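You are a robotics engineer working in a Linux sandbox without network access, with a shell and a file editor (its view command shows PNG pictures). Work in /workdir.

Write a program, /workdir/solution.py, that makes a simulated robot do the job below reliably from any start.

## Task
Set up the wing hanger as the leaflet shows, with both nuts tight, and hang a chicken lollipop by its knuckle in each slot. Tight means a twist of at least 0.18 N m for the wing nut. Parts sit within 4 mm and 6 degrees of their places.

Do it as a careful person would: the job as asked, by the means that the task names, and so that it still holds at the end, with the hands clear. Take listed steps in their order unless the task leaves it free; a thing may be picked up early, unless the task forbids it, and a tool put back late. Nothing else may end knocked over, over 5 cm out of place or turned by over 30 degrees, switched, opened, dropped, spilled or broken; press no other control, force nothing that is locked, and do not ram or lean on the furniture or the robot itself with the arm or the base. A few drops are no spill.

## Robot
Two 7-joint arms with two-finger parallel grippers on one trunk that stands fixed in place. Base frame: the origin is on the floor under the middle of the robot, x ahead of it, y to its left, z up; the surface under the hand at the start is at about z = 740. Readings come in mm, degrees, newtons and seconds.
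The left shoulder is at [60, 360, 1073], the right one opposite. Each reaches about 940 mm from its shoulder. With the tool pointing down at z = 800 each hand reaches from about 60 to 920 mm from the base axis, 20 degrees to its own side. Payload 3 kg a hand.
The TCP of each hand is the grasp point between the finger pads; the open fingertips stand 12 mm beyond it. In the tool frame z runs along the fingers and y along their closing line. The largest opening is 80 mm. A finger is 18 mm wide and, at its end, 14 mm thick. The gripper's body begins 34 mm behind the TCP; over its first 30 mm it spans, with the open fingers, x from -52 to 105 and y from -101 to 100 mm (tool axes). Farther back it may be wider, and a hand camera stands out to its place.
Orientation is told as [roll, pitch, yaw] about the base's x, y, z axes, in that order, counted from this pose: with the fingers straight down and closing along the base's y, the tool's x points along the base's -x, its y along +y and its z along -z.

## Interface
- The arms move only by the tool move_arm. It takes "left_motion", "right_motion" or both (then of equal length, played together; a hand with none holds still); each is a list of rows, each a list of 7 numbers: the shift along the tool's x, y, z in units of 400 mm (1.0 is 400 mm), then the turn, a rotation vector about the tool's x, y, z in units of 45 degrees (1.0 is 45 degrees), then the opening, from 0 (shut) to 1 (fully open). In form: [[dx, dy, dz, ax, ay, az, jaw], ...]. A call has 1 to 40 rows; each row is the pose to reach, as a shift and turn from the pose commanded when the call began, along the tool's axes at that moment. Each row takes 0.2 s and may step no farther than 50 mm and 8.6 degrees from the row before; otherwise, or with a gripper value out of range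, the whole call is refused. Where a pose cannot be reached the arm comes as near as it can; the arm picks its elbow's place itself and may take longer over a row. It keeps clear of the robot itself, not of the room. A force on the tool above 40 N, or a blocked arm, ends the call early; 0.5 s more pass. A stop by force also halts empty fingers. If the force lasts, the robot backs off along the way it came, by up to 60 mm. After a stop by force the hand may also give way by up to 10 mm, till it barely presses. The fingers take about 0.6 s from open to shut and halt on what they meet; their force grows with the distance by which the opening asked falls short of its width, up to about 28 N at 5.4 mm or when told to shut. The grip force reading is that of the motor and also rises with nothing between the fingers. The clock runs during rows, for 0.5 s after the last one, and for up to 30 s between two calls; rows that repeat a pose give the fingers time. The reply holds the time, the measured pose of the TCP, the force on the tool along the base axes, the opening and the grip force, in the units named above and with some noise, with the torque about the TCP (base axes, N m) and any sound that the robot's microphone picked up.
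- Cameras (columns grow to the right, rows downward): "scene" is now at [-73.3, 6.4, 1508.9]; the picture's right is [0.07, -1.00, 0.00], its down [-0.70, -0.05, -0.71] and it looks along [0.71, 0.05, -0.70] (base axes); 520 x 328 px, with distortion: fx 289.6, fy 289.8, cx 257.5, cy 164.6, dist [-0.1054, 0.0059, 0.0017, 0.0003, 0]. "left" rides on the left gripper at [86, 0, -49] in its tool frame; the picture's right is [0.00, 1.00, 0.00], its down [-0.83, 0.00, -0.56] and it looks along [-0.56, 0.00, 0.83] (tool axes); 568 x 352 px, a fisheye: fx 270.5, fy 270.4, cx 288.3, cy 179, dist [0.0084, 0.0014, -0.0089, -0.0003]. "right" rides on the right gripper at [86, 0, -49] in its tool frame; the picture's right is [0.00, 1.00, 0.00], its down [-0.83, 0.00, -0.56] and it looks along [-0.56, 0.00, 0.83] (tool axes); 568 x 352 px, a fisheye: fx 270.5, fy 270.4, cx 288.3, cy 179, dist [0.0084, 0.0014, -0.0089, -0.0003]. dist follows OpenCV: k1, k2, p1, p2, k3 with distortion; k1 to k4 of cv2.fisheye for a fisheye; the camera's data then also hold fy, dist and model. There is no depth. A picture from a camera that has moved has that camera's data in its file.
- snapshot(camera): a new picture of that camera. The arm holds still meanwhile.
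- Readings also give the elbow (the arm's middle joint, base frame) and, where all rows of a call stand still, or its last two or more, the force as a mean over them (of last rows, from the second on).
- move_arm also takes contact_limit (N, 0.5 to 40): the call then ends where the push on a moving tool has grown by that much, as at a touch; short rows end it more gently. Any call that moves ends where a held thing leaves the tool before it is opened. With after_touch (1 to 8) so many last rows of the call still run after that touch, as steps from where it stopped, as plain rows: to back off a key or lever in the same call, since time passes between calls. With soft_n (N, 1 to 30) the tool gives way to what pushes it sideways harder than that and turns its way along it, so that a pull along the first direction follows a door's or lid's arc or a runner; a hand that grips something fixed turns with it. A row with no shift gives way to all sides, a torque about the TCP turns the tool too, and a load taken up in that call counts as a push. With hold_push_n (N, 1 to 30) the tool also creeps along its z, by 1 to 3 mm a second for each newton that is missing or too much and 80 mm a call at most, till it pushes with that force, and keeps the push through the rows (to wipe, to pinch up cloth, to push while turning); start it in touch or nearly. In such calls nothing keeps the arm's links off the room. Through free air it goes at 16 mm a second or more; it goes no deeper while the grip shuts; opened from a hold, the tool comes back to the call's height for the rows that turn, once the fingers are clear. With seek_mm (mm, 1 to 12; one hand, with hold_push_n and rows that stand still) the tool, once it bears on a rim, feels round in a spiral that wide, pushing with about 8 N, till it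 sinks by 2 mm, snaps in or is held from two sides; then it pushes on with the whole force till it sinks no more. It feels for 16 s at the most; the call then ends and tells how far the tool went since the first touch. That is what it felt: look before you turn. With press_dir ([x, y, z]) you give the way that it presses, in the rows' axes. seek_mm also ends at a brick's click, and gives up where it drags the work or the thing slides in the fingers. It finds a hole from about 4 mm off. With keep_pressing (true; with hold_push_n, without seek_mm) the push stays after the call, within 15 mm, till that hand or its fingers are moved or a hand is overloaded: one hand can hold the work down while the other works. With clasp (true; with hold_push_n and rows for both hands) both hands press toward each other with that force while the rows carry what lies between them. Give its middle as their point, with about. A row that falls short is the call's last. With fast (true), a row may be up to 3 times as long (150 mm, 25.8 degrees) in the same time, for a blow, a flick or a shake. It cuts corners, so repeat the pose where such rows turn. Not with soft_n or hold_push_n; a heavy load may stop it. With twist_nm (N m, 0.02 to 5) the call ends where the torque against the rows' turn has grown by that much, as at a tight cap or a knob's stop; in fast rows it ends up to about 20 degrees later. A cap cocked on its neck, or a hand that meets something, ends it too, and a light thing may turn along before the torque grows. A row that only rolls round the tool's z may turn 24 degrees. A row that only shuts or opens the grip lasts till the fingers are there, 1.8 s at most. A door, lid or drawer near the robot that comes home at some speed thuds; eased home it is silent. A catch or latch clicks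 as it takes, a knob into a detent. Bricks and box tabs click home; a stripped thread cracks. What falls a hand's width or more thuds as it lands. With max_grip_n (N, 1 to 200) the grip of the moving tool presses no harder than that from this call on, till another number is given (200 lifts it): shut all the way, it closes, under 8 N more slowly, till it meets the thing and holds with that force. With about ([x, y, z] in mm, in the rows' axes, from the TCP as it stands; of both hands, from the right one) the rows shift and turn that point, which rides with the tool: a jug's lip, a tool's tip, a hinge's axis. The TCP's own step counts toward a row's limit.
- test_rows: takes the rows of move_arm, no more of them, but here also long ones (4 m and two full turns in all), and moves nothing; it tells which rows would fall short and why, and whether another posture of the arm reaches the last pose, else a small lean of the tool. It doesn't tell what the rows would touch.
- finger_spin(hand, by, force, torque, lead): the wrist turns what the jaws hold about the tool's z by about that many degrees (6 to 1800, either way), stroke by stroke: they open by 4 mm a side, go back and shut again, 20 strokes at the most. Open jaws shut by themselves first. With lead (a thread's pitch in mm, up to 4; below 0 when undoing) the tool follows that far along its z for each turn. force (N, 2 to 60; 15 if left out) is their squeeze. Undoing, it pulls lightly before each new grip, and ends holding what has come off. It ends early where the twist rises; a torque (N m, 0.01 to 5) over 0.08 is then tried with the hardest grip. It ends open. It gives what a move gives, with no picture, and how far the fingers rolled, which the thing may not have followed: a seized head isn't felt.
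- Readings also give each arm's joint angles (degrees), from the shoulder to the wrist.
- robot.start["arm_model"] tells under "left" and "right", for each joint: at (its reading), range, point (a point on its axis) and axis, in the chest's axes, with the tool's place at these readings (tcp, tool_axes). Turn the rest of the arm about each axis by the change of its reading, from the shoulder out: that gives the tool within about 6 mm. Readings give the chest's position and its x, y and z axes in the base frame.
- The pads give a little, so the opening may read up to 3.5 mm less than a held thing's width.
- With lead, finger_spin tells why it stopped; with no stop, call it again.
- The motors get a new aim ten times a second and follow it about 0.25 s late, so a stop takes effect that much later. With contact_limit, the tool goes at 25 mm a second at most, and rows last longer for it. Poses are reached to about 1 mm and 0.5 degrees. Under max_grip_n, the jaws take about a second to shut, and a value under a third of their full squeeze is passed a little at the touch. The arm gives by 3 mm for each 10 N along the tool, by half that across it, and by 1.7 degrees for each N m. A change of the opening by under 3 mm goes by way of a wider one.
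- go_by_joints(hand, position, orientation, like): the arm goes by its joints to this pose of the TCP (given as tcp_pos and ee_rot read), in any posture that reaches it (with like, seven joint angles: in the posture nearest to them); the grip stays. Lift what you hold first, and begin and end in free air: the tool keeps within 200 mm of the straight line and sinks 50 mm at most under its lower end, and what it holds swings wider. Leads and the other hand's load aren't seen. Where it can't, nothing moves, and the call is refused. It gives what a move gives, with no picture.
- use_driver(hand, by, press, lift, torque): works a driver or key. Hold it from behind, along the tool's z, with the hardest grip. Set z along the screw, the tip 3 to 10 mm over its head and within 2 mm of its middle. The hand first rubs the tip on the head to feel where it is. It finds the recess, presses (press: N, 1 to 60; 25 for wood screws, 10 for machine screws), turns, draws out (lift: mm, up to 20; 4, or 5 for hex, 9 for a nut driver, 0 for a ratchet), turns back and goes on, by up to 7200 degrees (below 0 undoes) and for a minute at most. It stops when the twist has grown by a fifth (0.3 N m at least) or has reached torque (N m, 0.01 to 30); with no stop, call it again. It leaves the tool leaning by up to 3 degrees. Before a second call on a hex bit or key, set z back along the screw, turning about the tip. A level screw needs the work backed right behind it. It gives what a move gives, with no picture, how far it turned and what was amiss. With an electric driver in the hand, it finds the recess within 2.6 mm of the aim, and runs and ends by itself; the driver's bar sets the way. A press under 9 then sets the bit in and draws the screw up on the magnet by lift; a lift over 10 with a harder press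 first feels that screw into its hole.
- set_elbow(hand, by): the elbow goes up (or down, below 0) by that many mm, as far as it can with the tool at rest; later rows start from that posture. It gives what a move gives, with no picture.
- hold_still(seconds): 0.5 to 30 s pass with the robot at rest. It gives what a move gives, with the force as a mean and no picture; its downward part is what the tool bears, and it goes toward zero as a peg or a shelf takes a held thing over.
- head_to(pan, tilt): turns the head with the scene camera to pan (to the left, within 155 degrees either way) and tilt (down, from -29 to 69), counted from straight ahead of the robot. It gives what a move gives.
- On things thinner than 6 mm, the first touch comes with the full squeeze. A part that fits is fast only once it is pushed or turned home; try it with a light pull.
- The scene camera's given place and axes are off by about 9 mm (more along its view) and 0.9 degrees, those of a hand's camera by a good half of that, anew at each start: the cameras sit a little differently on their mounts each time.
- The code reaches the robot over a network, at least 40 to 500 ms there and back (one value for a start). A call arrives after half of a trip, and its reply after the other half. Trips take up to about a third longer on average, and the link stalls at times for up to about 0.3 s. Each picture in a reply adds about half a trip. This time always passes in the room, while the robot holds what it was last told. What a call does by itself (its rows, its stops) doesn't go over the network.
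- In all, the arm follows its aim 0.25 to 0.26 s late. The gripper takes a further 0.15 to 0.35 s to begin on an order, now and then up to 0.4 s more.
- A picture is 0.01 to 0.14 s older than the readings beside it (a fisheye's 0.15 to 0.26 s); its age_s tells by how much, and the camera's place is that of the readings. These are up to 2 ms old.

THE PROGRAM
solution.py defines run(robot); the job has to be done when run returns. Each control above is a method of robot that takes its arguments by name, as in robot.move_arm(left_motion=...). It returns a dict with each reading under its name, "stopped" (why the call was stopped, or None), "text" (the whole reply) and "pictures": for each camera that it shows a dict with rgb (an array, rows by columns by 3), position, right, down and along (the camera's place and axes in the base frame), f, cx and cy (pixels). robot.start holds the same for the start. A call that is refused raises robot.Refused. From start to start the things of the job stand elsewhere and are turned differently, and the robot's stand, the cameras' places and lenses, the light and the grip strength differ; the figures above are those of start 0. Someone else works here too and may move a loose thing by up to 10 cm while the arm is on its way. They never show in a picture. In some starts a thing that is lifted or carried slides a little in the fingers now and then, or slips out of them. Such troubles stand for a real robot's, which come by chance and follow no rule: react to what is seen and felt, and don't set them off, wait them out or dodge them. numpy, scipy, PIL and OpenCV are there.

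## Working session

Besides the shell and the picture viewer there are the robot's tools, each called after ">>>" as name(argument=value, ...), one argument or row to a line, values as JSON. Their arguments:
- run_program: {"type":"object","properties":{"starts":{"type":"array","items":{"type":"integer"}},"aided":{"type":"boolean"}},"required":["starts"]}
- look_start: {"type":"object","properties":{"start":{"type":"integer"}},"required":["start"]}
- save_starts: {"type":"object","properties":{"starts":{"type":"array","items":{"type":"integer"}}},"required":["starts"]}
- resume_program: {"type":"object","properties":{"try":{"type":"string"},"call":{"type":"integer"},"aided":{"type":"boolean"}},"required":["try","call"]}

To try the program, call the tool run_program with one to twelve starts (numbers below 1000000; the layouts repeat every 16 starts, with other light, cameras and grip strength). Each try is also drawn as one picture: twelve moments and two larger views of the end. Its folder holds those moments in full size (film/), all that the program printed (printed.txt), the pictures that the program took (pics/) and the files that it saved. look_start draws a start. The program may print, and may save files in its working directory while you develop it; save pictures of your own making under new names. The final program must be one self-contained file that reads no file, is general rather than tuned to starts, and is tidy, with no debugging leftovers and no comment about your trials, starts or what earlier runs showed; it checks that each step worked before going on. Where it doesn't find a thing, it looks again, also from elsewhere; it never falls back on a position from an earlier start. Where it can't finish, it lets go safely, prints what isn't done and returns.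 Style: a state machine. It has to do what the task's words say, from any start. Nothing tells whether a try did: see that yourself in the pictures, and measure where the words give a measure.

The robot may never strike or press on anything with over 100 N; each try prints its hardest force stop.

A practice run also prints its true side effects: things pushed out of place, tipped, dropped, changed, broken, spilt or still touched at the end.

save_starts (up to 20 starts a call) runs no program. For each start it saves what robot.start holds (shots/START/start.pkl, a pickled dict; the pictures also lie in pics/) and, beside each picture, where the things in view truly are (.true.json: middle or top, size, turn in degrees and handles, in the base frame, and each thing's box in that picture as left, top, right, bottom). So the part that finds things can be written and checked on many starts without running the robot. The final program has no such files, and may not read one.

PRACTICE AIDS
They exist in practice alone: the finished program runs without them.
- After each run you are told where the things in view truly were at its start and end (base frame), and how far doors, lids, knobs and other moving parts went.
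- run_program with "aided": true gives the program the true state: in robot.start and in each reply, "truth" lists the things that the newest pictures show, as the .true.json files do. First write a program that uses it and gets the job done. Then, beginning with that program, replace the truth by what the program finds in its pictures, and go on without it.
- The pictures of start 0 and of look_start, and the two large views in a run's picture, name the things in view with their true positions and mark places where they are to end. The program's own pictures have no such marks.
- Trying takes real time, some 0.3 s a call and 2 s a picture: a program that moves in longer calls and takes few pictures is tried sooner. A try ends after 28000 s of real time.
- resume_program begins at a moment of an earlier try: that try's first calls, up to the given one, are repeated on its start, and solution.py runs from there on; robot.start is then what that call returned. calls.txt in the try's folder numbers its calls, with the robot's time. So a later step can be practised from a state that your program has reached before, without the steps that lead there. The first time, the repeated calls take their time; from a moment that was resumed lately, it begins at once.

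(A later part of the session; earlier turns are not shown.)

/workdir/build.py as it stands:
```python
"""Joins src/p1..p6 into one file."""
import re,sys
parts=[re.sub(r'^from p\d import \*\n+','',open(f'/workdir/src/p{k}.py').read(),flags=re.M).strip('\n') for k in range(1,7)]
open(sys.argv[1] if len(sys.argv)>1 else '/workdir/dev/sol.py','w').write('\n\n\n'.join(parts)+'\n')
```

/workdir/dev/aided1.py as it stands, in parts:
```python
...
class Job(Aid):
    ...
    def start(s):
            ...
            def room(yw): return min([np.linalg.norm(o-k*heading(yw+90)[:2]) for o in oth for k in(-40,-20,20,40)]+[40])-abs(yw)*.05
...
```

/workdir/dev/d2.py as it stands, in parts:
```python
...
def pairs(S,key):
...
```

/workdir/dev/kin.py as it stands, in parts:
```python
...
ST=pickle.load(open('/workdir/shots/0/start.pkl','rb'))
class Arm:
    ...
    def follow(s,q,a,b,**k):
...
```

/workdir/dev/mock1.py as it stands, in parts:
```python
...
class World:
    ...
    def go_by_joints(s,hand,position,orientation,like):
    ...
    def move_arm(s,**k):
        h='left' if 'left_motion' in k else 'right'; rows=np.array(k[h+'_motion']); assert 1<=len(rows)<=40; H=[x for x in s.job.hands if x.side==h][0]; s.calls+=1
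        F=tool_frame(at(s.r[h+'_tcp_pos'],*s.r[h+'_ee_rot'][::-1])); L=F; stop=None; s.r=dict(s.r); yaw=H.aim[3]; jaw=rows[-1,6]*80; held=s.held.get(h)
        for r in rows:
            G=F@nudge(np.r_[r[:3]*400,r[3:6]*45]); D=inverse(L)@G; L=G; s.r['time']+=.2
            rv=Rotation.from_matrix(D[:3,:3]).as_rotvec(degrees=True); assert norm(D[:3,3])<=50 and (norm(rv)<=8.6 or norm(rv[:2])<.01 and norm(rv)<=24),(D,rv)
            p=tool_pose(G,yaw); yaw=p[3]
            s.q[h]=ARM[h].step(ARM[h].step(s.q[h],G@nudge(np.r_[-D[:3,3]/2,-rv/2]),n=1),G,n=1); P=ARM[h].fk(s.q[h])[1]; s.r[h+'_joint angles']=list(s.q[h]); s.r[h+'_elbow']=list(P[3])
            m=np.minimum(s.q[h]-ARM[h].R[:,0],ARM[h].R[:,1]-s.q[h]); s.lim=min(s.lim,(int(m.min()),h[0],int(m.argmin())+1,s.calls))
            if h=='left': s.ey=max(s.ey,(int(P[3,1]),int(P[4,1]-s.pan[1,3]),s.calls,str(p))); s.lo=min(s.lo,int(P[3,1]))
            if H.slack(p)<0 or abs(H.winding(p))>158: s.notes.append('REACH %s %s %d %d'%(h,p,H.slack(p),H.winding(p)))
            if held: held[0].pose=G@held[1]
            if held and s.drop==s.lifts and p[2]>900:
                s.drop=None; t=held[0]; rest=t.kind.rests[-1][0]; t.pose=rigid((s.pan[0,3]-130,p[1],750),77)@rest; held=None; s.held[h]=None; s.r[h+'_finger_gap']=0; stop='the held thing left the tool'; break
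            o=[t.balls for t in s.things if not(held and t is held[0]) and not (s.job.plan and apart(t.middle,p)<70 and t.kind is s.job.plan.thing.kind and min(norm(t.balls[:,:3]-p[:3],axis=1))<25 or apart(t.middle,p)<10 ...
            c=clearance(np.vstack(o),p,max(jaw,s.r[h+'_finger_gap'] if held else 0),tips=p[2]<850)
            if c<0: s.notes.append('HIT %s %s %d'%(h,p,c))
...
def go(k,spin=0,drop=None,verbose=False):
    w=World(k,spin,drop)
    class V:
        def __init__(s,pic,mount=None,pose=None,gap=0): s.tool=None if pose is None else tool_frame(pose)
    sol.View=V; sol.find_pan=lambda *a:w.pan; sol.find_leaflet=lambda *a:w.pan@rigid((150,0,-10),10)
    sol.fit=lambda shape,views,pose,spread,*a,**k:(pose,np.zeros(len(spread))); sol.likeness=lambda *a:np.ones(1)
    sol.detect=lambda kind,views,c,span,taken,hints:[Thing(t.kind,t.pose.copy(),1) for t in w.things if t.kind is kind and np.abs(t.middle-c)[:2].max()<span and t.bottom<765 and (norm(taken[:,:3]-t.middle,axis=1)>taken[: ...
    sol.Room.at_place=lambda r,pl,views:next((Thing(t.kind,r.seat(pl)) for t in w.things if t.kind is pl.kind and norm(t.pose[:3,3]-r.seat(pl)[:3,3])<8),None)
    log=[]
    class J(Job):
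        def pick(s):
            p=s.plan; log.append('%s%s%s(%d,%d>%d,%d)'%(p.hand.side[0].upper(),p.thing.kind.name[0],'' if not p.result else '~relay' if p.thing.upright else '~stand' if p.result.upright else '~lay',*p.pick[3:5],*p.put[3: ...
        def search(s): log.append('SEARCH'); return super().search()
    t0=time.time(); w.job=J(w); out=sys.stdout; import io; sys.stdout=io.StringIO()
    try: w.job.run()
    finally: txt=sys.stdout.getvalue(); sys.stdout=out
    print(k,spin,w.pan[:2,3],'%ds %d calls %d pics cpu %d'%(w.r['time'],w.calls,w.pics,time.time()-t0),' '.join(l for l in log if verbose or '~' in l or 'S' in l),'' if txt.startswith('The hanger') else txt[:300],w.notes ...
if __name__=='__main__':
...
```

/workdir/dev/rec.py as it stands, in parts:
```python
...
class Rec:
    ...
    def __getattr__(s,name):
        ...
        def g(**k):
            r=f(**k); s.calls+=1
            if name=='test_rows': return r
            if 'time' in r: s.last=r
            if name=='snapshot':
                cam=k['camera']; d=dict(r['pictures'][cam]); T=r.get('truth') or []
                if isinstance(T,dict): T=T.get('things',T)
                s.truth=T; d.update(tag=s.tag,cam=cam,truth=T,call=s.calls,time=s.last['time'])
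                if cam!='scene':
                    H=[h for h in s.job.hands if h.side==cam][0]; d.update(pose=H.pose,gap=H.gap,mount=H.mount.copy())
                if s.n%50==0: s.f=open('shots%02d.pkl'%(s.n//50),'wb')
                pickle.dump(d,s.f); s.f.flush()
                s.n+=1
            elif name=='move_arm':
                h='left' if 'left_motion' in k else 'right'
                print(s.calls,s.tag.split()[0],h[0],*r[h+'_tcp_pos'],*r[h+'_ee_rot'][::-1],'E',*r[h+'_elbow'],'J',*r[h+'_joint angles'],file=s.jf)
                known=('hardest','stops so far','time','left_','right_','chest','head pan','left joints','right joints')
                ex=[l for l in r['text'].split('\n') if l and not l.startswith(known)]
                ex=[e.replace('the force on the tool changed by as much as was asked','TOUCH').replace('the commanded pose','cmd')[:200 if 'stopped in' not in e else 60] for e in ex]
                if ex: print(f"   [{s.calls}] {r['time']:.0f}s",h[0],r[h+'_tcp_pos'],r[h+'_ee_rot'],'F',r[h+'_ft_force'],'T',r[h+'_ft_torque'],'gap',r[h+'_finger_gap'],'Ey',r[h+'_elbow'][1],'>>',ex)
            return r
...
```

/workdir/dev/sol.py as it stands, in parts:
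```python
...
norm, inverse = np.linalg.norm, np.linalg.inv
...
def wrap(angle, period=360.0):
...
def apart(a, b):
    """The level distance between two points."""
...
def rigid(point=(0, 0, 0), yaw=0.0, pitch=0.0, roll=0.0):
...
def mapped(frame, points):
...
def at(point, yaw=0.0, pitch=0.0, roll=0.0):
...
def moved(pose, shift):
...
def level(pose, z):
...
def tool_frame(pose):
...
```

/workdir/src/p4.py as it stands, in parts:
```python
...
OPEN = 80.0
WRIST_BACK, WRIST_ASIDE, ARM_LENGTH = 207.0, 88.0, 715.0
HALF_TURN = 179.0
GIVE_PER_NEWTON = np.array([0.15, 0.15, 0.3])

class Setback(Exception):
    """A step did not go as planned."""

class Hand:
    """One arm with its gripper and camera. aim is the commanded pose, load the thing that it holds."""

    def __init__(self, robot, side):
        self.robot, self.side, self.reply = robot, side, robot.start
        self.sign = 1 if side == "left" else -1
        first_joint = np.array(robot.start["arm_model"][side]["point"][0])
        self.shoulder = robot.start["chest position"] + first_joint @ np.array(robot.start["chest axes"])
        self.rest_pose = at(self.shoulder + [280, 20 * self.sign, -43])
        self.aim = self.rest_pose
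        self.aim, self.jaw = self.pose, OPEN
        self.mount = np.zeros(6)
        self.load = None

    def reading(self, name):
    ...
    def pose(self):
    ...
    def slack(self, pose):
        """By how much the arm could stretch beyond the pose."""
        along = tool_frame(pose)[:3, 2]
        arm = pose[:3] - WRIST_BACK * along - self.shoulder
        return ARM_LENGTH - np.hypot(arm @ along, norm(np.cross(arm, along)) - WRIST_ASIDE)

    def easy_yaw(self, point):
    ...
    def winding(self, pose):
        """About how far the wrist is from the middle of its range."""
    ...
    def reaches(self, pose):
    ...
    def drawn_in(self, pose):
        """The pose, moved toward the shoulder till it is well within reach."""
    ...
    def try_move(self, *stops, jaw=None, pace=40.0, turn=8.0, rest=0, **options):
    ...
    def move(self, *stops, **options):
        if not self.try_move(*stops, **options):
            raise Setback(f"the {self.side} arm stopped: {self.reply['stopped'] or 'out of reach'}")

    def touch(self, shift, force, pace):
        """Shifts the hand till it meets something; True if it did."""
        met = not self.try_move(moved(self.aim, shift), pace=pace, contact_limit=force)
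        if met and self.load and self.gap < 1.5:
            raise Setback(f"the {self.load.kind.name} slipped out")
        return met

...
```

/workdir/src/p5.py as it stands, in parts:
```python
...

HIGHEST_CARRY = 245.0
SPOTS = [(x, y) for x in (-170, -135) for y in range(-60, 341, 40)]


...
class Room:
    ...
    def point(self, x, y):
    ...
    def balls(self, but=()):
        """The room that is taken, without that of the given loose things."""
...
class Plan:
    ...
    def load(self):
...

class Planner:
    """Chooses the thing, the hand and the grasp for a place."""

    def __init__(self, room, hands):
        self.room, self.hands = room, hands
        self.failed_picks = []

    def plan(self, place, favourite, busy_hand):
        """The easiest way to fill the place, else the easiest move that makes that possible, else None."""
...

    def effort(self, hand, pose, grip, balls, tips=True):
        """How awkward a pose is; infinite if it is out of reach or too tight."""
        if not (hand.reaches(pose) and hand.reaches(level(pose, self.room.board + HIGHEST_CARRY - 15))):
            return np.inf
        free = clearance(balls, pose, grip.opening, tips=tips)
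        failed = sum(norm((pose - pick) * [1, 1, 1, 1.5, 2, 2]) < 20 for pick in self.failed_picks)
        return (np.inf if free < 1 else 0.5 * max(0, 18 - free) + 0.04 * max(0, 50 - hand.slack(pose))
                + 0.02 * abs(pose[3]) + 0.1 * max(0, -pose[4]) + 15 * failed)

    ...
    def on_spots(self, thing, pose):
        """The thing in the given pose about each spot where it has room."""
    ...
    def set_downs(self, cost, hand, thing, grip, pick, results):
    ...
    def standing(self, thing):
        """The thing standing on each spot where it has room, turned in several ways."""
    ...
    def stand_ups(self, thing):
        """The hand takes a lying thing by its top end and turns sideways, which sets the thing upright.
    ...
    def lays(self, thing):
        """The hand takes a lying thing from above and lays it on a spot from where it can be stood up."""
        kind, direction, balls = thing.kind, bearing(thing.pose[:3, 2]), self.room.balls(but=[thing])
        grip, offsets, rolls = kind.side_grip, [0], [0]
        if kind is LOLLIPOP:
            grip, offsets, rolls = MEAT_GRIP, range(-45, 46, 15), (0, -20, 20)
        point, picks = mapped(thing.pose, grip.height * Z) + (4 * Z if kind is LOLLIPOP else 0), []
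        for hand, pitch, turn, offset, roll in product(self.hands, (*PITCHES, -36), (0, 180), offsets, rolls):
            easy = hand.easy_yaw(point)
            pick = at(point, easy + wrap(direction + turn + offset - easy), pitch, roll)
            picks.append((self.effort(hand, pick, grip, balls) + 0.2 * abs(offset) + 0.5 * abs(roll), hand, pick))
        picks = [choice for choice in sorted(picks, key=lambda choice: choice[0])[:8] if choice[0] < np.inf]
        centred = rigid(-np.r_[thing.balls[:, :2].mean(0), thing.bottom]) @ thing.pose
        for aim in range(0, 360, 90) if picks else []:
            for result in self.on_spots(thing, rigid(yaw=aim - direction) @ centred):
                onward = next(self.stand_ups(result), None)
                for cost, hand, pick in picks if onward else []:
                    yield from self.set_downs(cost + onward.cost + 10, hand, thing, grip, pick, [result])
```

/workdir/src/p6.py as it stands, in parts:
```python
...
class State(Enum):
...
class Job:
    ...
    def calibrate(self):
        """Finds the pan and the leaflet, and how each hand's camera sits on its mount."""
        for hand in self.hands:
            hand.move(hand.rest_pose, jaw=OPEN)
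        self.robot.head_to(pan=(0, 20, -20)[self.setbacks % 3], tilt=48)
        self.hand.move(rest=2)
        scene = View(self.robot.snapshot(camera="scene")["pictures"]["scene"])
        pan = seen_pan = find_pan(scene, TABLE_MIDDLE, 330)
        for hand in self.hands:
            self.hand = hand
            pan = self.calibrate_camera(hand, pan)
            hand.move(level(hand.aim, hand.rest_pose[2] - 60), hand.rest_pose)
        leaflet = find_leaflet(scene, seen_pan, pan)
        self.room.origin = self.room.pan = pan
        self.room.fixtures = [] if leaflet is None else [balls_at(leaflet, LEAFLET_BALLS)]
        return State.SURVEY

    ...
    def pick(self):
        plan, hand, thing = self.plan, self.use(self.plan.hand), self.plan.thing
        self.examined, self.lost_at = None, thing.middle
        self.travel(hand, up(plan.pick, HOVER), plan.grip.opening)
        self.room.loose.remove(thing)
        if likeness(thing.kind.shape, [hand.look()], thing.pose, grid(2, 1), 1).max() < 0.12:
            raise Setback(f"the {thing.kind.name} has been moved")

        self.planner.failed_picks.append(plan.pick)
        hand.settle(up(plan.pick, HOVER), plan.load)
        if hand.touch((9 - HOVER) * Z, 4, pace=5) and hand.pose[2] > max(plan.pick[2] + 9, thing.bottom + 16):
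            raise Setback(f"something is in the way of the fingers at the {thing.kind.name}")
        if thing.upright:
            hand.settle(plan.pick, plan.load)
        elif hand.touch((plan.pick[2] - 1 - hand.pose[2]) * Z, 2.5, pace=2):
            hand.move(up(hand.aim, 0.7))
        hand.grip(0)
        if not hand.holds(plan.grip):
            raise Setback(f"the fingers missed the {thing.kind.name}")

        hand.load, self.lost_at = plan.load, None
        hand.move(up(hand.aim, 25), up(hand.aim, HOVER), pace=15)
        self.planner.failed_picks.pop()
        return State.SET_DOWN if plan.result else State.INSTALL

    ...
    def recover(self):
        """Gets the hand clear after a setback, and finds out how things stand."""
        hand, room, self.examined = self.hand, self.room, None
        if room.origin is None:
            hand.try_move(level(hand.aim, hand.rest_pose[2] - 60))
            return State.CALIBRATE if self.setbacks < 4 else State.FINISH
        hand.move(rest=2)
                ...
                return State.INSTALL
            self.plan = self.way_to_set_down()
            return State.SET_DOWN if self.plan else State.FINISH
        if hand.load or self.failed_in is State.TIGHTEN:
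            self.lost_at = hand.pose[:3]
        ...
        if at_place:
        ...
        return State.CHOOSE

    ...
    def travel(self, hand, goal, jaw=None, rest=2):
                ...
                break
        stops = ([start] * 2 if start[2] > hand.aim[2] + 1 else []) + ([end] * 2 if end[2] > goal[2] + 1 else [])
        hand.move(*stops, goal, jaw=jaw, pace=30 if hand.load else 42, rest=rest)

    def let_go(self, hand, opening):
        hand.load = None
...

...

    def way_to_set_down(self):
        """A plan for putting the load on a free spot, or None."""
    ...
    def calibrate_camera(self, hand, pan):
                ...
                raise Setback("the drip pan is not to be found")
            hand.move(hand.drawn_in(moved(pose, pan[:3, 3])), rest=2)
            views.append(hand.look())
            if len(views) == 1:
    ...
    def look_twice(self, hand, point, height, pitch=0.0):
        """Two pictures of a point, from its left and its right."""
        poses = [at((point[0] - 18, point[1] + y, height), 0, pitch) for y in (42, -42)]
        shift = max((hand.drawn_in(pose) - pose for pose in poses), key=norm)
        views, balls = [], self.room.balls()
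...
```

```bash
cd /workdir; python3 - <<'E'
s=open('src/p4.py').read()
s=s.replace('''        """By how much the arm could stretch beyond the pose."""
        along = tool_frame(pose)[:3, 2]
        arm = pose[:3] - WRIST_BACK * along - self.shoulder
        return ARM_LENGTH - np.hypot(arm @ along, norm(np.cross(arm, along)) - WRIST_ASIDE)
''','''        """By how much the arm could stretch beyond the pose, or come nearer to where the other hand rests."""
        along = tool_frame(pose)[:3, 2]
        wrist = pose[:3] - WRIST_BACK * along
        arm = wrist - self.shoulder
        return min(ARM_LENGTH - np.hypot(arm @ along, norm(np.cross(arm, along)) - WRIST_ASIDE),
                   apart(wrist, self.rest_pose[:3] * [1, -1, 1]) - HANDS_APART)
''')
s=s.replace("HALF_TURN = 179.0\n","HANDS_APART = 215.0\nHALF_TURN = 179.0\n")
s=s.replace('''    def touch(self''','''    def straighten(self):
        """Brings the elbow back over the line from shoulder to wrist; left alone it drifts out toward the walls."""
        for _ in range(8):
            joints = self.reading("joint angles")
            if abs(joints[2]) < 10:
                break
            step = np.clip(joints[2], -20, 20)
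            joints[[0, 2]] += step * np.cos(np.radians(joints[1])), -step
            self.reply = self.robot.go_by_joints(hand=self.side, position=list(self.aim[:3]), like=list(joints),
                                                 orientation=list(wrap(self.aim[:2:-1])))

    def touch(self''')
open('src/p4.py','w').write(s)
s=open('src/p6.py').read()
old=s[s.index("        stops = ([start] * 2 if"):s.index("    def let_go")]
s=s.replace(old,'''        pace = 30 if hand.load else 42
        if start[2] > hand.aim[2] + 1:
            hand.move(start, jaw=jaw, pace=pace)
        hand.straighten()
        hand.move(*[end] * 2 * bool(end[2] > goal[2] + 1), goal, jaw=jaw, pace=pace, rest=rest)

''')
s=s.replace("""            hand.move(hand.drawn_in(moved(pose, pan[:3, 3])), rest=2)
""","""            hand.straighten()
            hand.move(hand.drawn_in(moved(pose, pan[:3, 3])), rest=2)
""")
s=s.replace("""            hand.move(level(hand.aim, hand.rest_pose[2] - 60), hand.rest_pose)
""","""            hand.move(level(hand.aim, hand.rest_pose[2] - 60))
            hand.straighten()
            hand.move(hand.rest_pose)
""")
s=s.replace("""            hand.move(hand.rest_pose, jaw=OPEN)
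""","""            hand.straighten()
            hand.move(hand.rest_pose, jaw=OPEN)
""")
open('src/p6.py','w').write(s)
s=open('dev/mock1.py').read()
s=s.replace("w.lim,w.gbj)","w.lim,'gbj',len(w.gbj),sorted(w.gbj,key=lambda g:-g[1])[:2])")
open('dev/mock1.py','w').write(s)
E
python3 build.py; cat > dev/mockall.sh <<'E'
cd /workdir; python3 dev/mock1.py "list(range(0,16,2))" > /tmp/a.txt & python3 dev/mock1.py "list(range(1,16,2))" > /tmp/b.txt; wait; cat /tmp/a.txt /tmp/b.txt
E
bash dev/mockall.sh
```

```text
0 0 [730.  60.] 865s 435 calls 119 pics cpu 42 Ln~stand(0,0>90,58) Ln~relay(31,0>0,0)    
     elbow 117 (448, 474, 109, '[595. 400. 770.  90.  58.   0.]') wall-elbow 212 limit (7, 'l', 4, 2) gbj 17 [(11, 2, 915), (23, 2, 915)]
2 0 [680. -40.] 1000s 496 calls 125 pics cpu 44 Rl~lay(144,0>0,0) Rl~stand(0,-22>-90,77) Rl~lay(-38,-24>90,-23) Ll~stand(-89,-22>90,77)    
     elbow 157 (439, 434, 491, '[ 340.  380. 1030.    0.    0.    0.]') wall-elbow 121 limit (5, 'r', 4, 448) gbj 47 [(12, 2, 915), (26, 2, 915)]
4 0 [730. -90.] 894s 444 calls 119 pics cpu 39 Rl~lay(-5,0>90,0) Ll~stand(-89,-22>90,77)    
     elbow 163 (398, 475, 421, '[ 340.  380. 1030.    0.    0.   -0.]') wall-elbow 112 limit (7, 'l', 4, 2) gbj 25 [(11, 2, 915), (23, 2, 915)]
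6 0 [680. -40.] 854s 430 calls 116 pics cpu 40 Ln~relay(-20,0>0,0)    
     elbow 122 (424, 401, 37, '[ 354.  343. 1022.   -0.    1.   -0.]') wall-elbow 136 limit (6, 'l', 4, 201) gbj 26 [(12, 2, 915), (25, 2, 915)]
8 0 [680.  60.] 801s 404 calls 113 pics cpu 39     
     elbow 109 (418, 330, 309, '[ 340.  380. 1030.    0.    0.   -0.]') wall-elbow 242 limit (7, 'l', 4, 2) gbj 18 [(11, 2, 915), (24, 2, 915)]
10 0 [580.  60.] 873s 443 calls 119 pics cpu 41 Rl~lay(-43,0>0,0) Rl~stand(0,-22>-90,77)    
     elbow 126 (428, 302, 443, '[ 358.  344. 1023.    0.    0.    0.]') wall-elbow 232 limit (-5, 'r', 7, 407) gbj 27 [(12, 2, 915), (363, 2, 926)]
12 0 [580.  10.] 883s 447 calls 119 pics cpu 41 Rl~lay(22,0>0,0) Rl~stand(0,-22>-90,77)    
     elbow 161 (429, 350, 36, '[ 346.  341. 1020.   -0.    1.   -0.]') wall-elbow 181 limit (-18, 'r', 7, 411) gbj 31 [(5, 1, 990), (12, 1, 915)]
14 0 [680.  10.] 925s 460 calls 122 pics cpu 48 Ln~stand(-91,0>90,58) Rl~lay(62,-24>60,-23) Ll~stand(-90,-22>90,77)    
     elbow 152 (416, 350, 37, '[ 355.  345. 1021.   -0.    1.   -0.]') wall-elbow 194 limit (6, 'r', 4, 416) gbj 27 [(12, 2, 915), (25, 2, 915)]
1 0 [580.  10.] 822s 416 calls 113 pics cpu 30     
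     elbow 110 (429, 350, 35, '[ 346.  341. 1020.   -0.    1.   -0.]') wall-elbow 181 limit (-1, 'l', 4, 183) gbj 29 [(5, 1, 990), (11, 1, 915)]
3 0 [730.  10.] 817s 408 calls 113 pics cpu 31     
     elbow 152 (424, 381, 99, '[ 340.  380. 1030.    0.    0.    0.]') wall-elbow 186 limit (6, 'r', 4, 100) gbj 19 [(11, 2, 915), (24, 2, 915)]
5 0 [580.  60.] 880s 443 calls 119 pics cpu 37 Rl~lay(9,0>90,0) Ll~stand(-90,-21>90,77)    
     elbow 119 (424, 331, 343, '[ 340.  380. 1030.    0.    0.    0.]') wall-elbow 236 limit (5, 'l', 4, 400) gbj 26 [(410, 3, 904), (5, 2, 990)]
7 0 [730.  10.] 838s 420 calls 116 pics cpu 40 Ln~relay(-69,0>0,0)    
     elbow 136 (417, 350, 35, '[ 360.  345. 1021.   -0.    1.   -0.]') wall-elbow 193 limit (7, 'l', 4, 2) gbj 16 [(11, 2, 915), (23, 2, 915)]
9 0 [630.  10.] 834s 422 calls 116 pics cpu 43 Ln~stand(0,0>90,58)    
     elbow 155 (434, 351, 38, '[ 351.  341. 1020.   -0.    1.   -0.]') wall-elbow 176 limit (3, 'l', 4, 104) gbj 20 [(5, 2, 990), (12, 2, 915)]
11 0 [730.  60.] 851s 428 calls 116 pics cpu 41 Ln~relay(-44,0>0,0)    
     elbow 127 (411, 328, 331, '[ 340.  380. 1030.    0.    0.    0.]') wall-elbow 249 limit (7, 'l', 4, 2) gbj 25 [(11, 2, 915), (24, 2, 915)]
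13 0 [730. -40.] 894s 443 calls 119 pics cpu 36 Rl~lay(160,0>0,0) Rl~stand(0,-22>-90,77)    
     elbow 120 (427, 432, 97, '[ 340.  380. 1030.    0.    0.    0.]') wall-elbow 133 limit (7, 'l', 4, 2) gbj 25 [(417, 3, 883), (11, 2, 915)]
15 0 [680. 110.] 914s 456 calls 122 pics cpu 40 Ln~stand(-6,0>90,58) Rl~lay(100,-12>0,-11) Rl~stand(0,-21>-90,77)    
     elbow 128 (472, 472, 193, '[545. 450. 766.  90.  58.   0.]') wall-elbow 238 limit (7, 'l', 4, 2) gbj 25 [(432, 3, 886), (11, 2, 915)]
```

```bash
cd /workdir; cat > dev/k2.py <<'E'
from kin import *
class R: start=ST
def upright(A,H,pose):
    q=np.array(ST[H.side+'_joint angles']); a=at(ST[H.side+'_tcp_pos']); W=np.ones(7); W[2]=1e-6; q[0]+=q[2]; q[2]=0; q=A.step(q,tool_frame(a),W=W,n=6)
    return A.follow(q,a,pose,W=W)
for side in('right','left'):
    A=Arm(side); H=Hand(R,side); g=H.sign
    for pitch in (77,58):
        print(side,pitch,'J7-mid / winding / slack / J6')
        for x in (410,460,510,560,595):
            print(x,' '.join('%d:%4d/%4d/%3d/%3d'%(y,(q:=upright(A,H,p:=at((x,y,900),90*g,pitch)))[6]+45*g,H.winding(p),H.slack(p),q[5]) for y in (-150,-60,50,150,250,350)))
E
cd dev; python3 k2.py
```

```text
right 77 J7-mid / winding / slack / J6
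410 -150: -27/ -88/430/ 76 -60: -26/ -98/412/ 71 50: -25/-107/321/ 65 150: -22/-113/222/ 58 250: -19/-118/123/ 50 350: -13/-121/ 26/ 41
460 -150: -24/ -85/382/ 76 -60: -23/ -94/367/ 71 50: -21/-103/320/ 65 150: -18/-109/232/ 58 250: -14/-114/137/ 50 350:  -7/-118/ 45/ 41
510 -150: -20/ -83/335/ 76 -60: -19/ -91/321/ 71 50: -17/-100/279/ 65 150: -14/-106/223/ 58 250:  -9/-111/155/ 50 350:  -1/-115/ 72/ 41
560 -150: -16/ -80/286/ 77 -60: -15/ -88/274/ 71 50: -13/ -97/237/ 65 150: -10/-103/185/ 58 250:  -4/-108/121/ 50 350:   5/-112/ 48/ 42
595 -150: -13/ -79/252/ 77 -60: -12/ -87/241/ 72 50: -10/ -95/206/ 65 150:  -6/-101/157/ 58 250:   0/-106/ 96/ 51 350:  12/-110/ 26/ 42
right 58 J7-mid / winding / slack / J6
410 -150: -15/-107/443/ 55 -60: -14/-117/404/ 49 50: -11/-126/295/ 42 150:  -7/-132/196/ 35 250:   0/-137/ 98/ 29 350:  13/-140/  2/ 22
460 -150: -13/-104/395/ 56 -60: -11/-113/373/ 50 50:  -8/-122/304/ 43 150:  -3/-128/207/ 37 250:   5/-133/113/ 31 350:  19/-137/ 22/ 25
510 -150: -10/-102/346/ 57 -60:  -7/-110/326/ 51 50:  -3/-119/280/ 44 150:   1/-125/221/ 38 250:  10/-130/134/ 32 350:  26/-134/ 51/ 28
560 -150:  -6/ -99/296/ 58 -60:  -4/-107/279/ 53 50:   0/-116/237/ 46 150:   6/-122/183/ 40 250:  16/-127/117/ 35 350:  33/-131/ 43/ 31
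595 -150:  -4/ -98/262/ 59 -60:  -1/-106/246/ 54 50:   3/-114/207/ 47 150:  10/-120/155/ 41 250:  20/-125/ 92/ 36 350:  40/-129/ 21/ 34
left 77 J7-mid / winding / slack / J6
410 -150:  67/ 113/222/ 58 -60:  65/ 108/311/ 64 50:  63/  99/408/ 70 150:  62/  88/430/ 76 250:  62/  75/418/ 81 350:  62/  59/376/ 87
460 -150:  71/ 109/233/ 58 -60:  68/ 104/315/ 64 50:  66/  95/364/ 70 150:  65/  85/382/ 76 250:  65/  73/372/ 81 350:  66/  59/335/ 87
510 -150:  75/ 106/223/ 58 -60:  72/ 101/274/ 64 50:  70/  92/318/ 71 150:  69/  83/335/ 76 250:  69/  71/325/ 82 350:  69/  59/292/ 88
560 -150:  79/ 103/185/ 58 -60:  76/  98/232/ 64 50:  74/  89/272/ 71 150:  73/  80/286/ 77 250:  72/  70/278/ 82 350:  73/  59/248/ 88
595 -150:  83/ 101/157/ 58 -60:  79/  96/202/ 64 50:  77/  88/239/ 71 150:  76/  79/252/ 77 250:  75/  69/244/ 83 350:  76/  59/216/ 89
left 58 J7-mid / winding / slack / J6
410 -150:  82/ 132/196/ 35 -60:  78/ 127/285/ 41 50:  75/ 118/394/ 48 150:  74/ 107/443/ 55 250:  72/  94/441/ 62 350:  70/  78/406/ 70
460 -150:  86/ 128/208/ 37 -60:  82/ 123/294/ 42 50:  78/ 114/369/ 49 150:  76/ 104/395/ 56 250:  75/  92/392/ 63 350:  73/  78/362/ 70
510 -150:  91/ 125/220/ 38 -60:  86/ 120/274/ 44 50:  82/ 111/323/ 51 150:  79/ 102/346/ 57 250:  77/  90/343/ 64 350:  76/  78/316/ 71
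560 -150:  96/ 122/182/ 40 -60:  90/ 117/232/ 45 50:  86/ 108/276/ 52 150:  83/  99/296/ 58 250:  81/  89/294/ 65 350:  79/  78/270/ 71
595 -150: 100/ 120/155/ 41 -60:  94/ 115/202/ 47 50:  88/ 107/243/ 53 150:  85/  98/262/ 59 250:  83/  88/260/ 66 350:  82/  78/237/ 72
```

```bash
cd /workdir; sed -i "s/int(m.argmin())+1,s.calls))/int(m.argmin())+1,s.calls,str(p),str(s.q[h])))/" dev/mock1.py; sed -i "s/self.shoulder + \[280, 20 \* self.sign, -43\]/self.shoulder + [350, 10 * self.sign, -23]/" src/p4.py; python3 build.py; python3 dev/mock1.py "[12,4,2]" > /tmp/a.txt & python3 dev/mock1.py "[10,13,1]"; wait; cat /tmp/a.txt
```

```text
10 0 [580.  60.] 871s 443 calls 119 pics cpu 39 Rl~lay(-43,0>0,0) Rl~stand(0,-22>-90,77)    
     elbow 199 (409, 319, 443, '[ 410.  370. 1050.    0.    0.    0.]') wall-elbow 251 limit (-5, 'r', 7, 407, '[384.   0. 757.   0. -22.   0.]', '[ 65.  30. -21. 135. -77.   6. 125.]') gbj 27 [(12, 2, 915), (344, 2, 926)]
13 0 [730. -40.] 880s 440 calls 119 pics cpu 48 Rl~lay(160,0>0,0) Rl~stand(0,-22>-90,77)    
     elbow 177 (435, 425, 98, '[ 410.  370. 1050.    0.    0.    0.]') wall-elbow 125 limit (18, 'r', 4, 99, '[ 416. -334. 1034.    0.    0.    0.]', '[  6. -32.  -2. 155.  -1.  56.   5.]') gbj 22 [(415, 3, 883), (11, 2, 915)]
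1 0 [580.  10.] 822s 418 calls 113 pics cpu 46     
     elbow 165 (417, 372, 37, '[ 410.  370. 1050.   -0.   -0.   -0.]') wall-elbow 193 limit (-1, 'l', 4, 185, '[343. 279. 862.   0.   0.   0.]', '[ 25. -16. -13. 175. -10.  21.  22.]') gbj 31 [(5, 1, 990), (12, 1, 915)]
12 0 [580.  10.] 878s 446 calls 119 pics cpu 36 Rl~lay(22,0>0,0) Rl~stand(0,-22>-90,77)    
     elbow 161 (418, 372, 300, '[ 410.  370. 1050.    0.    0.    0.]') wall-elbow 192 limit (-18, 'r', 7, 411, '[384. -50. 757.  -0. -22.   0.]', '[ 51.  26. -12. 138. -97.   9. 137.]') gbj 30 [(5, 1, 990), (12, 1, 915)]
4 0 [730. -90.] 889s 444 calls 119 pics cpu 42 Rl~lay(-5,0>90,0) Ll~stand(-89,-22>90,77)    
     elbow 162 (395, 466, 421, '[ 410.  370. 1050.    0.    0.   -0.]') wall-elbow 115 limit (18, 'l', 4, 178, '[ 426.  342. 1023.    0.    0.    0.]', '[  9. -29.  -6. 155.  -3.  54.   6.]') gbj 25 [(11, 2, 915), (23, 2, 915)]
2 0 [680. -40.] 983s 490 calls 125 pics cpu 67 Rl~lay(144,0>0,0) Rl~stand(0,-22>-90,77) Rl~lay(-38,-24>90,-23) Ll~stand(-89,-22>90,77)    
     elbow 156 (418, 422, 101, '[ 410.  370. 1050.    0.    0.    0.]') wall-elbow 142 limit (13, 'l', 4, 185, '[430. 331. 937.   0.   0.   0.]', '[  8. -18.  -4. 160.  -2.  37.   6.]') gbj 41 [(12, 2, 915), (26, 2, 915)]
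```

```bash
cd /workdir; python3 - <<'E'
def sub(f,*pairs):
    s=open(f).read()
    for a,b in zip(pairs[::2],pairs[1::2]):
        assert s.count(a)==1,(f,a,s.count(a)); s=s.replace(a,b)
    open(f,'w').write(s)
sub('src/p4.py',"[350, 10 * self.sign, -23]","[340, -15 * self.sign, -23]",
'''        along = tool_frame(pose)[:3, 2]
        wrist = pose[:3] - WRIST_BACK * along
        arm = wrist - self.shoulder
''','''        along, wrist = tool_frame(pose)[:3, 2], wrist_of(pose)
        arm = wrist - self.shoulder
''',
'''class Hand:''','''def wrist_of(pose):
    return mapped(tool_frame(pose), -WRIST_BACK * Z)


class Hand:''',
'''            raise Setback(f"the {self.side} arm stopped: {self.reply['stopped'] or 'out of reach'}")
''','''            raise Setback(f"the {self.side} arm stopped: {self.reply['stopped'] or 'out of reach'}")
        self.check_load()

    def check_load(self):
        if self.load and self.gap < 1.5:
            raise Setback(f"the {self.load.kind.name} slipped out")
''',
'''        if met and self.load and self.gap < 1.5:
            raise Setback(f"the {self.load.kind.name} slipped out")
''','''        self.check_load()
''',
'''            self.reply = self.robot.go_by_joints(hand=self.side, position=list(self.aim[:3]), like=list(joints),
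                                                 orientation=list(wrap(self.aim[:2:-1])))
''','''            try:
                self.reply = self.robot.go_by_joints(hand=self.side, position=list(self.aim[:3]), like=list(joints),
                                                     orientation=list(wrap(self.aim[:2:-1])))
            except self.robot.Refused:
                break
''')
sub('src/p5.py',"HIGHEST_CARRY = 245.0\n","HIGHEST_CARRY = 245.0\nLEFT_END = 480.0             # how far to the left of the pan a hand may go; a wall stands beyond the table\n",
'''        if not (hand.reaches(pose) and hand.reaches(level(pose, self.room.board + HIGHEST_CARRY - 15))):
            return np.inf
''','''        left, top = wrist_of(pose)[1] - self.room.origin[1, 3], level(pose, self.room.board + HIGHEST_CARRY - 15)
        if left > LEFT_END or not (hand.reaches(pose) and hand.reaches(top)):
            return np.inf
''',
"pick) * [1, 1, 1, 1.5, 2, 2]) < 20 for pick in self.failed_picks)","other) * [1, 1, 1, 1.5, 2, 2]) < 20 for other in self.failed_poses)",
"self.failed_picks = []","self.failed_poses = []",
"0.1 * max(0, -pose[4]) + 15 * failed)","0.1 * max(0, -pose[4]) + 0.04 * max(0, left - 150) + 15 * failed)")
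sub('src/p6.py',"        self.planner.failed_picks.append(plan.pick)\n","","        self.planner.failed_picks.pop()\n","",
'''        hand.move(rest=2)
        if hand.load and''','''        if self.failed_in in (State.PICK, State.SET_DOWN):
            self.planner.failed_poses.append(self.plan.pick if self.failed_in is State.PICK else self.plan.put)
        hand.try_move(rest=2)
        if hand.load and''',
'''            self.plan = self.way_to_set_down()
            return State.SET_DOWN if self.plan else State.FINISH
''','''            self.plan = self.planner.unloading(self.plan)
            return State.SET_DOWN if self.plan else State.FINISH
''',
"        poses = [at((point[0] - 18, point[1] + y, height), 0, pitch) for y in (42, -42)]\n",
"        middle = min(point[1], self.room.origin[1, 3] + LEFT_END - 62)\n        poses = [at((point[0] - 18, middle + y, height), 0, pitch) for y in (42, -42)]\n")
s=open('src/p6.py').read(); a=s.index("    def way_to_set_down"); b=s.index("    # ---",a); open('src/p6.py','w').write(s[:a]+s[b:])
sub('src/p5.py','''    def effort(self''','''    def unloading(self, plan):
        """A plan for putting the load of a plan that has failed on a free spot, or None."""
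        thing = plan.thing
        if plan.result is None:
            plans = self.set_downs(0, plan.hand, thing, plan.grip, plan.pick, self.standing(thing))
        else:
            plans = self.stand_ups(thing) if plan.result.upright and not thing.upright else self.set_downs(
                0, plan.hand, thing, plan.grip, plan.pick, self.on_spots(thing, centred(plan.result)))
        return min((other for other in plans if other.hand is plan.hand), default=None, key=lambda other: other.cost)

    def effort(self''',
'''        centred = rigid(-np.r_[thing.balls[:, :2].mean(0), thing.bottom]) @ thing.pose
''','',"rigid(yaw=aim - direction) @ centred)","rigid(yaw=aim - direction) @ centred(thing))",
'''class Planner:''','''def centred(thing):
    """The pose of the thing, shifted to rest on the origin."""
    return rigid(-np.r_[thing.balls[:, :2].mean(0), thing.bottom]) @ thing.pose


class Planner:''')
sub('dev/rec.py',"            elif name=='move_arm':\n                h='left' if 'left_motion' in k else 'right'\n","            elif name in('move_arm','go_by_joints'):\n                h=k.get('hand') or ('left' if 'left_motion' in k else 'right')\n",
"print(s.calls,s.tag.split()[0],","print(s.calls,s.tag.split()[0] if name=='move_arm' else 'GBJ%.1f'%r['time'],",
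"            r=f(**k); s.calls+=1\n","            try: r=f(**k); s.calls+=1\n            except s.Refused as e: print('   REFUSED',name,e); raise\n")
open('dev/ed.py','w').write('''def sub(f,*pairs):
    s=open(f).read()
    for a,b in zip(pairs[::2],pairs[1::2]):
        assert s.count(a)==1,(f,a,s.count(a)); s=s.replace(a,b)
    open(f,'w').write(s)
''')
E
python3 build.py; bash dev/mockall.sh | cut -c1-200
```

```text
0 0 [730.  60.] 862s 436 calls 119 pics cpu 38 Ln~relay(31,0>0,0) Ln~stand(0,0>90,58)  ['REACH left [ 487. -153.  899.  -22.   -4.   -0.] -4 73', 'REACH left [ 504. -167.  898.  -29.   -5.   -0.] -8 6
     elbow 137 (409, 299, 343, '[ 400.  345. 1050.    0.    0.    0.]') wall-elbow 251 limit (17, 'l', 4, 2, '[ 400.  345. 1050.    0.    0.    0.]', '[  2. -37.   0. 156.   0.  60.   2.]') gbj 18 [(1
2 0 [680. -40.] 1011s 506 calls 128 pics cpu 52 Ln~relay(20,0>0,0) Rl~lay(144,0>0,0) Rl~stand(0,-22>-90,77) Rl~lay(-38,-24>90,-23) Ll~stand(-89,-22>90,77)    
     elbow 162 (420, 401, 116, '[ 400.  345. 1050.   -0.    0.    0.]') wall-elbow 140 limit (13, 'l', 4, 200, '[417. 329. 975.   0.   0.   0.]', '[ 10. -25.  -5. 160.  -3.  45.   7.]') gbj 42 [(12, 2
4 0 [730. -90.] 883s 442 calls 119 pics cpu 41 Rl~lay(-5,0>90,0) Ll~stand(-89,-22>90,77)    
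     elbow 143 (430, 453, 419, '[ 400.  345. 1050.    0.    0.   -0.]') wall-elbow 80 limit (17, 'l', 4, 2, '[ 400.  345. 1050.    0.    0.    0.]', '[  5. -37.  -2. 156.  -1.  60.   4.]') gbj 23 [(11
6 0 [680. -40.] 842s 427 calls 116 pics cpu 43 Ln~relay(-20,0>0,0)    
     elbow 165 (417, 401, 37, '[ 400.  345. 1050.   -0.   -0.   -0.]') wall-elbow 143 limit (11, 'r', 4, 348, '[ 423. -334.  889.    0.    0.    0.]', '[  7. -10.  -4. 163.  -1.  27.   5.]') gbj 23 [(
8 0 [680.  60.] 792s 403 calls 113 pics cpu 44     
     elbow 174 (402, 297, 36, '[ 400.  345. 1050.   -0.   -0.   -0.]') wall-elbow 258 limit (8, 'l', 4, 101, '[406. 320. 862.   0.   0.   0.]', '[ 19.  -7. -13. 166.  -4.  21.  10.]') gbj 17 [(11, 2, 
10 0 [580.  60.] 866s 441 calls 119 pics cpu 50 Rl~lay(-43,0>0,0) Rl~stand(0,-22>-90,77)    
     elbow 199 (409, 299, 35, '[ 400.  345. 1050.   -0.   -0.   -0.]') wall-elbow 251 limit (-5, 'r', 7, 407, '[384.   0. 757.   0. -22.   0.]', '[ 65.  30. -21. 135. -77.   6. 125.]') gbj 25 [(12, 2,
12 0 [580.  10.] 875s 445 calls 119 pics cpu 43 Rl~lay(22,0>0,0) Rl~stand(0,-22>-90,77)    
     elbow 163 (420, 352, 37, '[ 400.  345. 1050.   -0.   -0.   -0.]') wall-elbow 190 limit (-18, 'r', 7, 412, '[384. -50. 757.  -0. -22.   0.]', '[ 51.  26. -12. 138. -97.   9. 137.]') gbj 29 [(5, 1,
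14 0 [680.  10.] 925s 464 calls 122 pics cpu 53 Ln~stand(-91,0>90,58) Rl~lay(62,-24>60,-23) Ll~stand(-90,-22>90,77)    
     elbow 158 (410, 349, 37, '[ 400.  345. 1050.   -0.   -0.   -0.]') wall-elbow 200 limit (13, 'l', 4, 180, '[425. 265. 862.   0.   0.   0.]', '[ 24.  -3. -10. 160.  -1.  22.  16.]') gbj 30 [(12, 2,
1 0 [580.  10.] 822s 419 calls 113 pics cpu 28     
     elbow 160 (420, 352, 36, '[ 400.  345. 1050.   -0.   -0.   -0.]') wall-elbow 190 limit (-1, 'l', 4, 103, '[343. 279. 862.   0.   0.   0.]', '[ 24. -16. -11. 175.  -8.  21.  22.]') gbj 32 [(5, 1, 
3 0 [730.  10.] 833s 420 calls 116 pics cpu 33 Ln~relay(1,0>0,0)  ['REACH left [ 473. -150.  899.  -30.   -4.    0.] -4 65', 'REACH left [ 485. -160.  898.  -38.   -5.    0.] -6 58', 'REACH left [ 497
     elbow 154 (407, 348, 417, '[ 400.  345. 1050.    0.    0.   -0.]') wall-elbow 203 limit (15, 'l', 4, 194, '[430. 338. 975.   0.   0.   0.]', '[  8. -23.  -5. 158.  -3.  45.   6.]') gbj 16 [(11, 2
5 0 [580.  60.] 881s 446 calls 119 pics cpu 39 Rl~lay(9,0>90,0) Ll~stand(-90,-21>90,77)    
     elbow 209 (430, 304, 446, '[ 400.  345. 1050.    0.    0.    0.]') wall-elbow 230 limit (6, 'r', 4, 395, '[ 399. -377.  872.   15.    0.    0.]', '[  2. -10.  -5. 167.  -3.  23. -16.]') gbj 29 [(
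7 0 [730.  10.] 841s 424 calls 116 pics cpu 37 Ln~relay(-69,0>0,0)    
     elbow 133 (410, 349, 112, '[ 400.  345. 1050.    0.    0.    0.]') wall-elbow 200 limit (17, 'l', 4, 2, '[ 400.  345. 1050.    0.    0.    0.]', '[  5. -37.  -2. 156.  -1.  60.   4.]') gbj 20 [(1
9 0 [630.  10.] 840s 427 calls 116 pics cpu 48 Ln~stand(0,0>90,58)    
     elbow 155 (416, 350, 37, '[ 400.  345. 1050.   -0.   -0.   -0.]') wall-elbow 194 limit (3, 'l', 4, 102, '[377. 310. 862.   0.   0.   0.]', '[ 21. -11. -14. 170.  -8.  21.  14.]') gbj 25 [(5, 2, 9
11 0 [730.  60.] 851s 430 calls 116 pics cpu 52 Ln~relay(-44,0>0,0)    
     elbow 136 (423, 302, 333, '[ 400.  345. 1050.    0.    0.    0.]') wall-elbow 237 limit (17, 'l', 4, 2, '[ 400.  345. 1050.    0.    0.    0.]', '[  4. -37.  -2. 156.  -1.  60.   3.]') gbj 27 [(1
13 0 [730. -40.] 882s 441 calls 119 pics cpu 48 Rl~lay(160,0>0,0) Rl~stand(0,-22>-90,77)    
     elbow 177 (417, 401, 99, '[ 400.  345. 1050.    0.    0.    0.]') wall-elbow 143 limit (17, 'l', 4, 2, '[ 400.  345. 1050.    0.    0.    0.]', '[ 10. -37.  -7. 156.  -5.  60.   7.]') gbj 23 [(41
15 0 [680. 110.] 918s 461 calls 122 pics cpu 50 Ln~stand(-6,0>90,58) Rl~lay(100,-12>0,-11) Rl~stand(0,-21>-90,77)    
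     elbow 135 (424, 368, 187, '[540. 506. 746.  -6.   0.   0.]') wall-elbow 286 limit (17, 'l', 4, 2, '[ 400.  345. 1050.    0.    0.    0.]', '[  3. -37.  -0. 156.  -0.  60.   3.]') gbj 30 [(436, 4,
```

>>> run_program(
  starts=[36],
  aided=true,
)

```text
start 36: the program ran to its end; ended at 179 s after 74 calls; force stops 0; side effects: none; picture: runs/023_start36/film.png
truly, at the start (base frame, mm): hanger post middle [685.0, 125.0, 808.0], turned -90.0 degrees; hanger post middle [755.0, 125.0, 808.0], turned -90.0 degrees; slotted rail middle [580.0, -50.0, 761.0], turned -90.0 degrees; chicken lollipop middle [575.0, -389.0, 796.0], turned 99.0 degrees; chicken lollipop middle [599.0, -555.0, 754.0], turned -5.0 degrees; chicken lollipop middle [716.0, -401.0, 796.0], turned 0.0 degrees; chicken lollipop middle [771.0, -400.0, 796.0], turned -90.0 degrees; chicken lollipop middle [490.0, -309.0, 782.0], turned 28.0 degrees; chicken lollipop middle [637.0, -330.0, 796.0], turned -90.0 degrees; chicken lollipop middle [704.0, -330.0, 796.0], turned -90.0 degrees; chicken lollipop middle [771.0, -330.0, 796.0], turned -90.0 degrees; wing nut middle [538.0, 131.0, 760.0], turned -65.0 degrees; wing nut middle [583.0, 172.0, 760.0], turned 145.0 degrees; steel dish middle [670.0, -365.0, 756.0], turned -90.0 degrees; yellow prep board middle [670.0, -90.0, 755.0], turned -90.0 degrees; drip pan middle [730.0, -90.0, 766.0], turned -90.0 degrees
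truly, at the end (base frame, mm): hanger post middle [685.0, 125.0, 808.0], turned -90.0 degrees; hanger post middle [755.0, 125.0, 808.0], turned -90.0 degrees; slotted rail middle [580.0, -50.0, 761.0], turned -90.0 degrees; chicken lollipop middle [575.0, -389.0, 796.0], turned 99.0 degrees; chicken lollipop middle [599.0, -555.0, 754.0], turned -5.0 degrees; chicken lollipop middle [716.0, -401.0, 796.0], turned 0.0 degrees; chicken lollipop middle [771.0, -400.0, 796.0], turned -90.0 degrees; chicken lollipop middle [490.0, -309.0, 782.0], turned 28.0 degrees; chicken lollipop middle [637.0, -330.0, 796.0], turned -90.0 degrees; chicken lollipop middle [704.0, -330.0, 796.0], turned -90.0 degrees; chicken lollipop middle [771.0, -330.0, 796.0], turned -90.0 degrees; wing nut middle [538.0, 131.0, 760.0], turned -65.0 degrees; wing nut middle [583.0, 172.0, 760.0], turned 145.0 degrees; steel dish middle [670.0, -365.0, 756.0], turned -90.0 degrees
undone ['the right post', 'the left post'] setbacks 0
```

```bash
cd /workdir; cat > dev/jt.sh <<'E'
awk '{printf "%s %s %s  %.1f %.1f %.1f  %.1f %.1f %.1f  E %d %d %d J %d %d %d %d %d %d %d\n",$1,$2,$3,$4,$5,$6,$7,$8,$9,$11,$12,$13,$15,$16,$17,$18,$19,$20,$21}' $1/joints.txt
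E
cat runs/023_start36/log.txt | cut -c1-250; bash dev/jt.sh runs/023_start36 | grep -B1 GBJ | head -60
```

```text
0s [0] CALIBRATE  
  pan [729.8 -89.1 749.6] -0.08 ['[0.6 -3.1 -3.2 -0.0 -0.1 0.1]', '[0.7 5.6 -2.8 -0.4 0.3 -0.2]'] leaflet 1
61s [42] SURVEY  
   post [(24, 214, 0.26), (-45, 214, 0.23)]
   nut [(-192, 220, 0.49), (-146, 261, 0.48)]
   rail [(-149, 39, 0.71)]
   lollipop [(-93, -240, 1.18), (-240, -219, 1.03), (-154, -298, 1.21), (-129, -440, 1.05, 'L-90'), (-13, -312, 1.18), (40, -310, 1.18), (41, -240, 1.13), (-25, -240, 1.06)]
MODE lolly [([599.0, -555.0, 754.0], 85.0)]
no plan 1 8
170s [73] FINISH  
Not done: the right post, the left post, the rail, the right wing nut, the left wing nut, the lollipop in far slot 1, the lollipop in far slot 2, the lollipop in far slot 3, the lollipop in far slot 4, the lollipop in near slot 1, the lollipop in nea
END 179s calls 74 pics 29 setbacks 0
6 calibrate r  728.7 -92.8 989.1  0.0 0.0 0.0  E 301 -286 1284 J 13 35 11 79 -7 65 25
8 GBJ11.8 r  728.6 -92.6 990.2  0.1 0.0 0.1  E 292 -271 1283 J 19 35 2 79 -1 65 22
--
17 calibrate r  680.4 -218.3 914.9  20.0 0.1 22.1  E 284 -371 1311 J -11 30 21 103 13 53 -20
19 GBJ25.6 r  680.6 -218.5 915.4  19.9 0.0 22.1  E 282 -349 1310 J 0 28 9 103 20 55 -24
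--
22 calibrate r  720.1 -217.7 991.0  85.1 -4.8 0.0  E 269 -343 1322 J -1 26 14 95 -2 57 -72
23 GBJ31.4 r  720.3 -218.5 989.9  85.1 -4.9 0.1  E 268 -329 1322 J 7 25 4 95 3 57 -75
--
35 calibrate l  679.3 31.8 914.3  -20.0 -0.1 -22.0  E 312 309 1274 J 4 38 23 91 9 51 -3
37 GBJ52.4 l  679.1 32.7 914.3  -19.9 0.3 -22.2  E 303 282 1276 J 13 36 12 91 18 53 -8
38 GBJ53.4 l  678.9 32.5 914.3  -19.9 -0.2 -22.1  E 296 269 1278 J 18 36 5 91 23 53 -11
--
52 survey r  543.0 -71.3 938.8  0.0 9.8 -0.1  E 217 -298 1352 J 13 16 16 116 0 56 30
54 GBJ117.5 r  542.3 -71.1 939.3  -0.1 10.0 -0.1  E 205 -285 1353 J 24 16 5 116 4 56 27
--
61 survey r  560.5 -486.7 939.3  -0.1 10.0 0.0  E 191 -382 1368 J -1 9 -12 125 0 54 -13
63 GBJ152.8 r  561.5 -487.1 939.0  -0.1 10.0 -0.1  E 188 -392 1373 J -12 9 0 125 -2 54 -11
```

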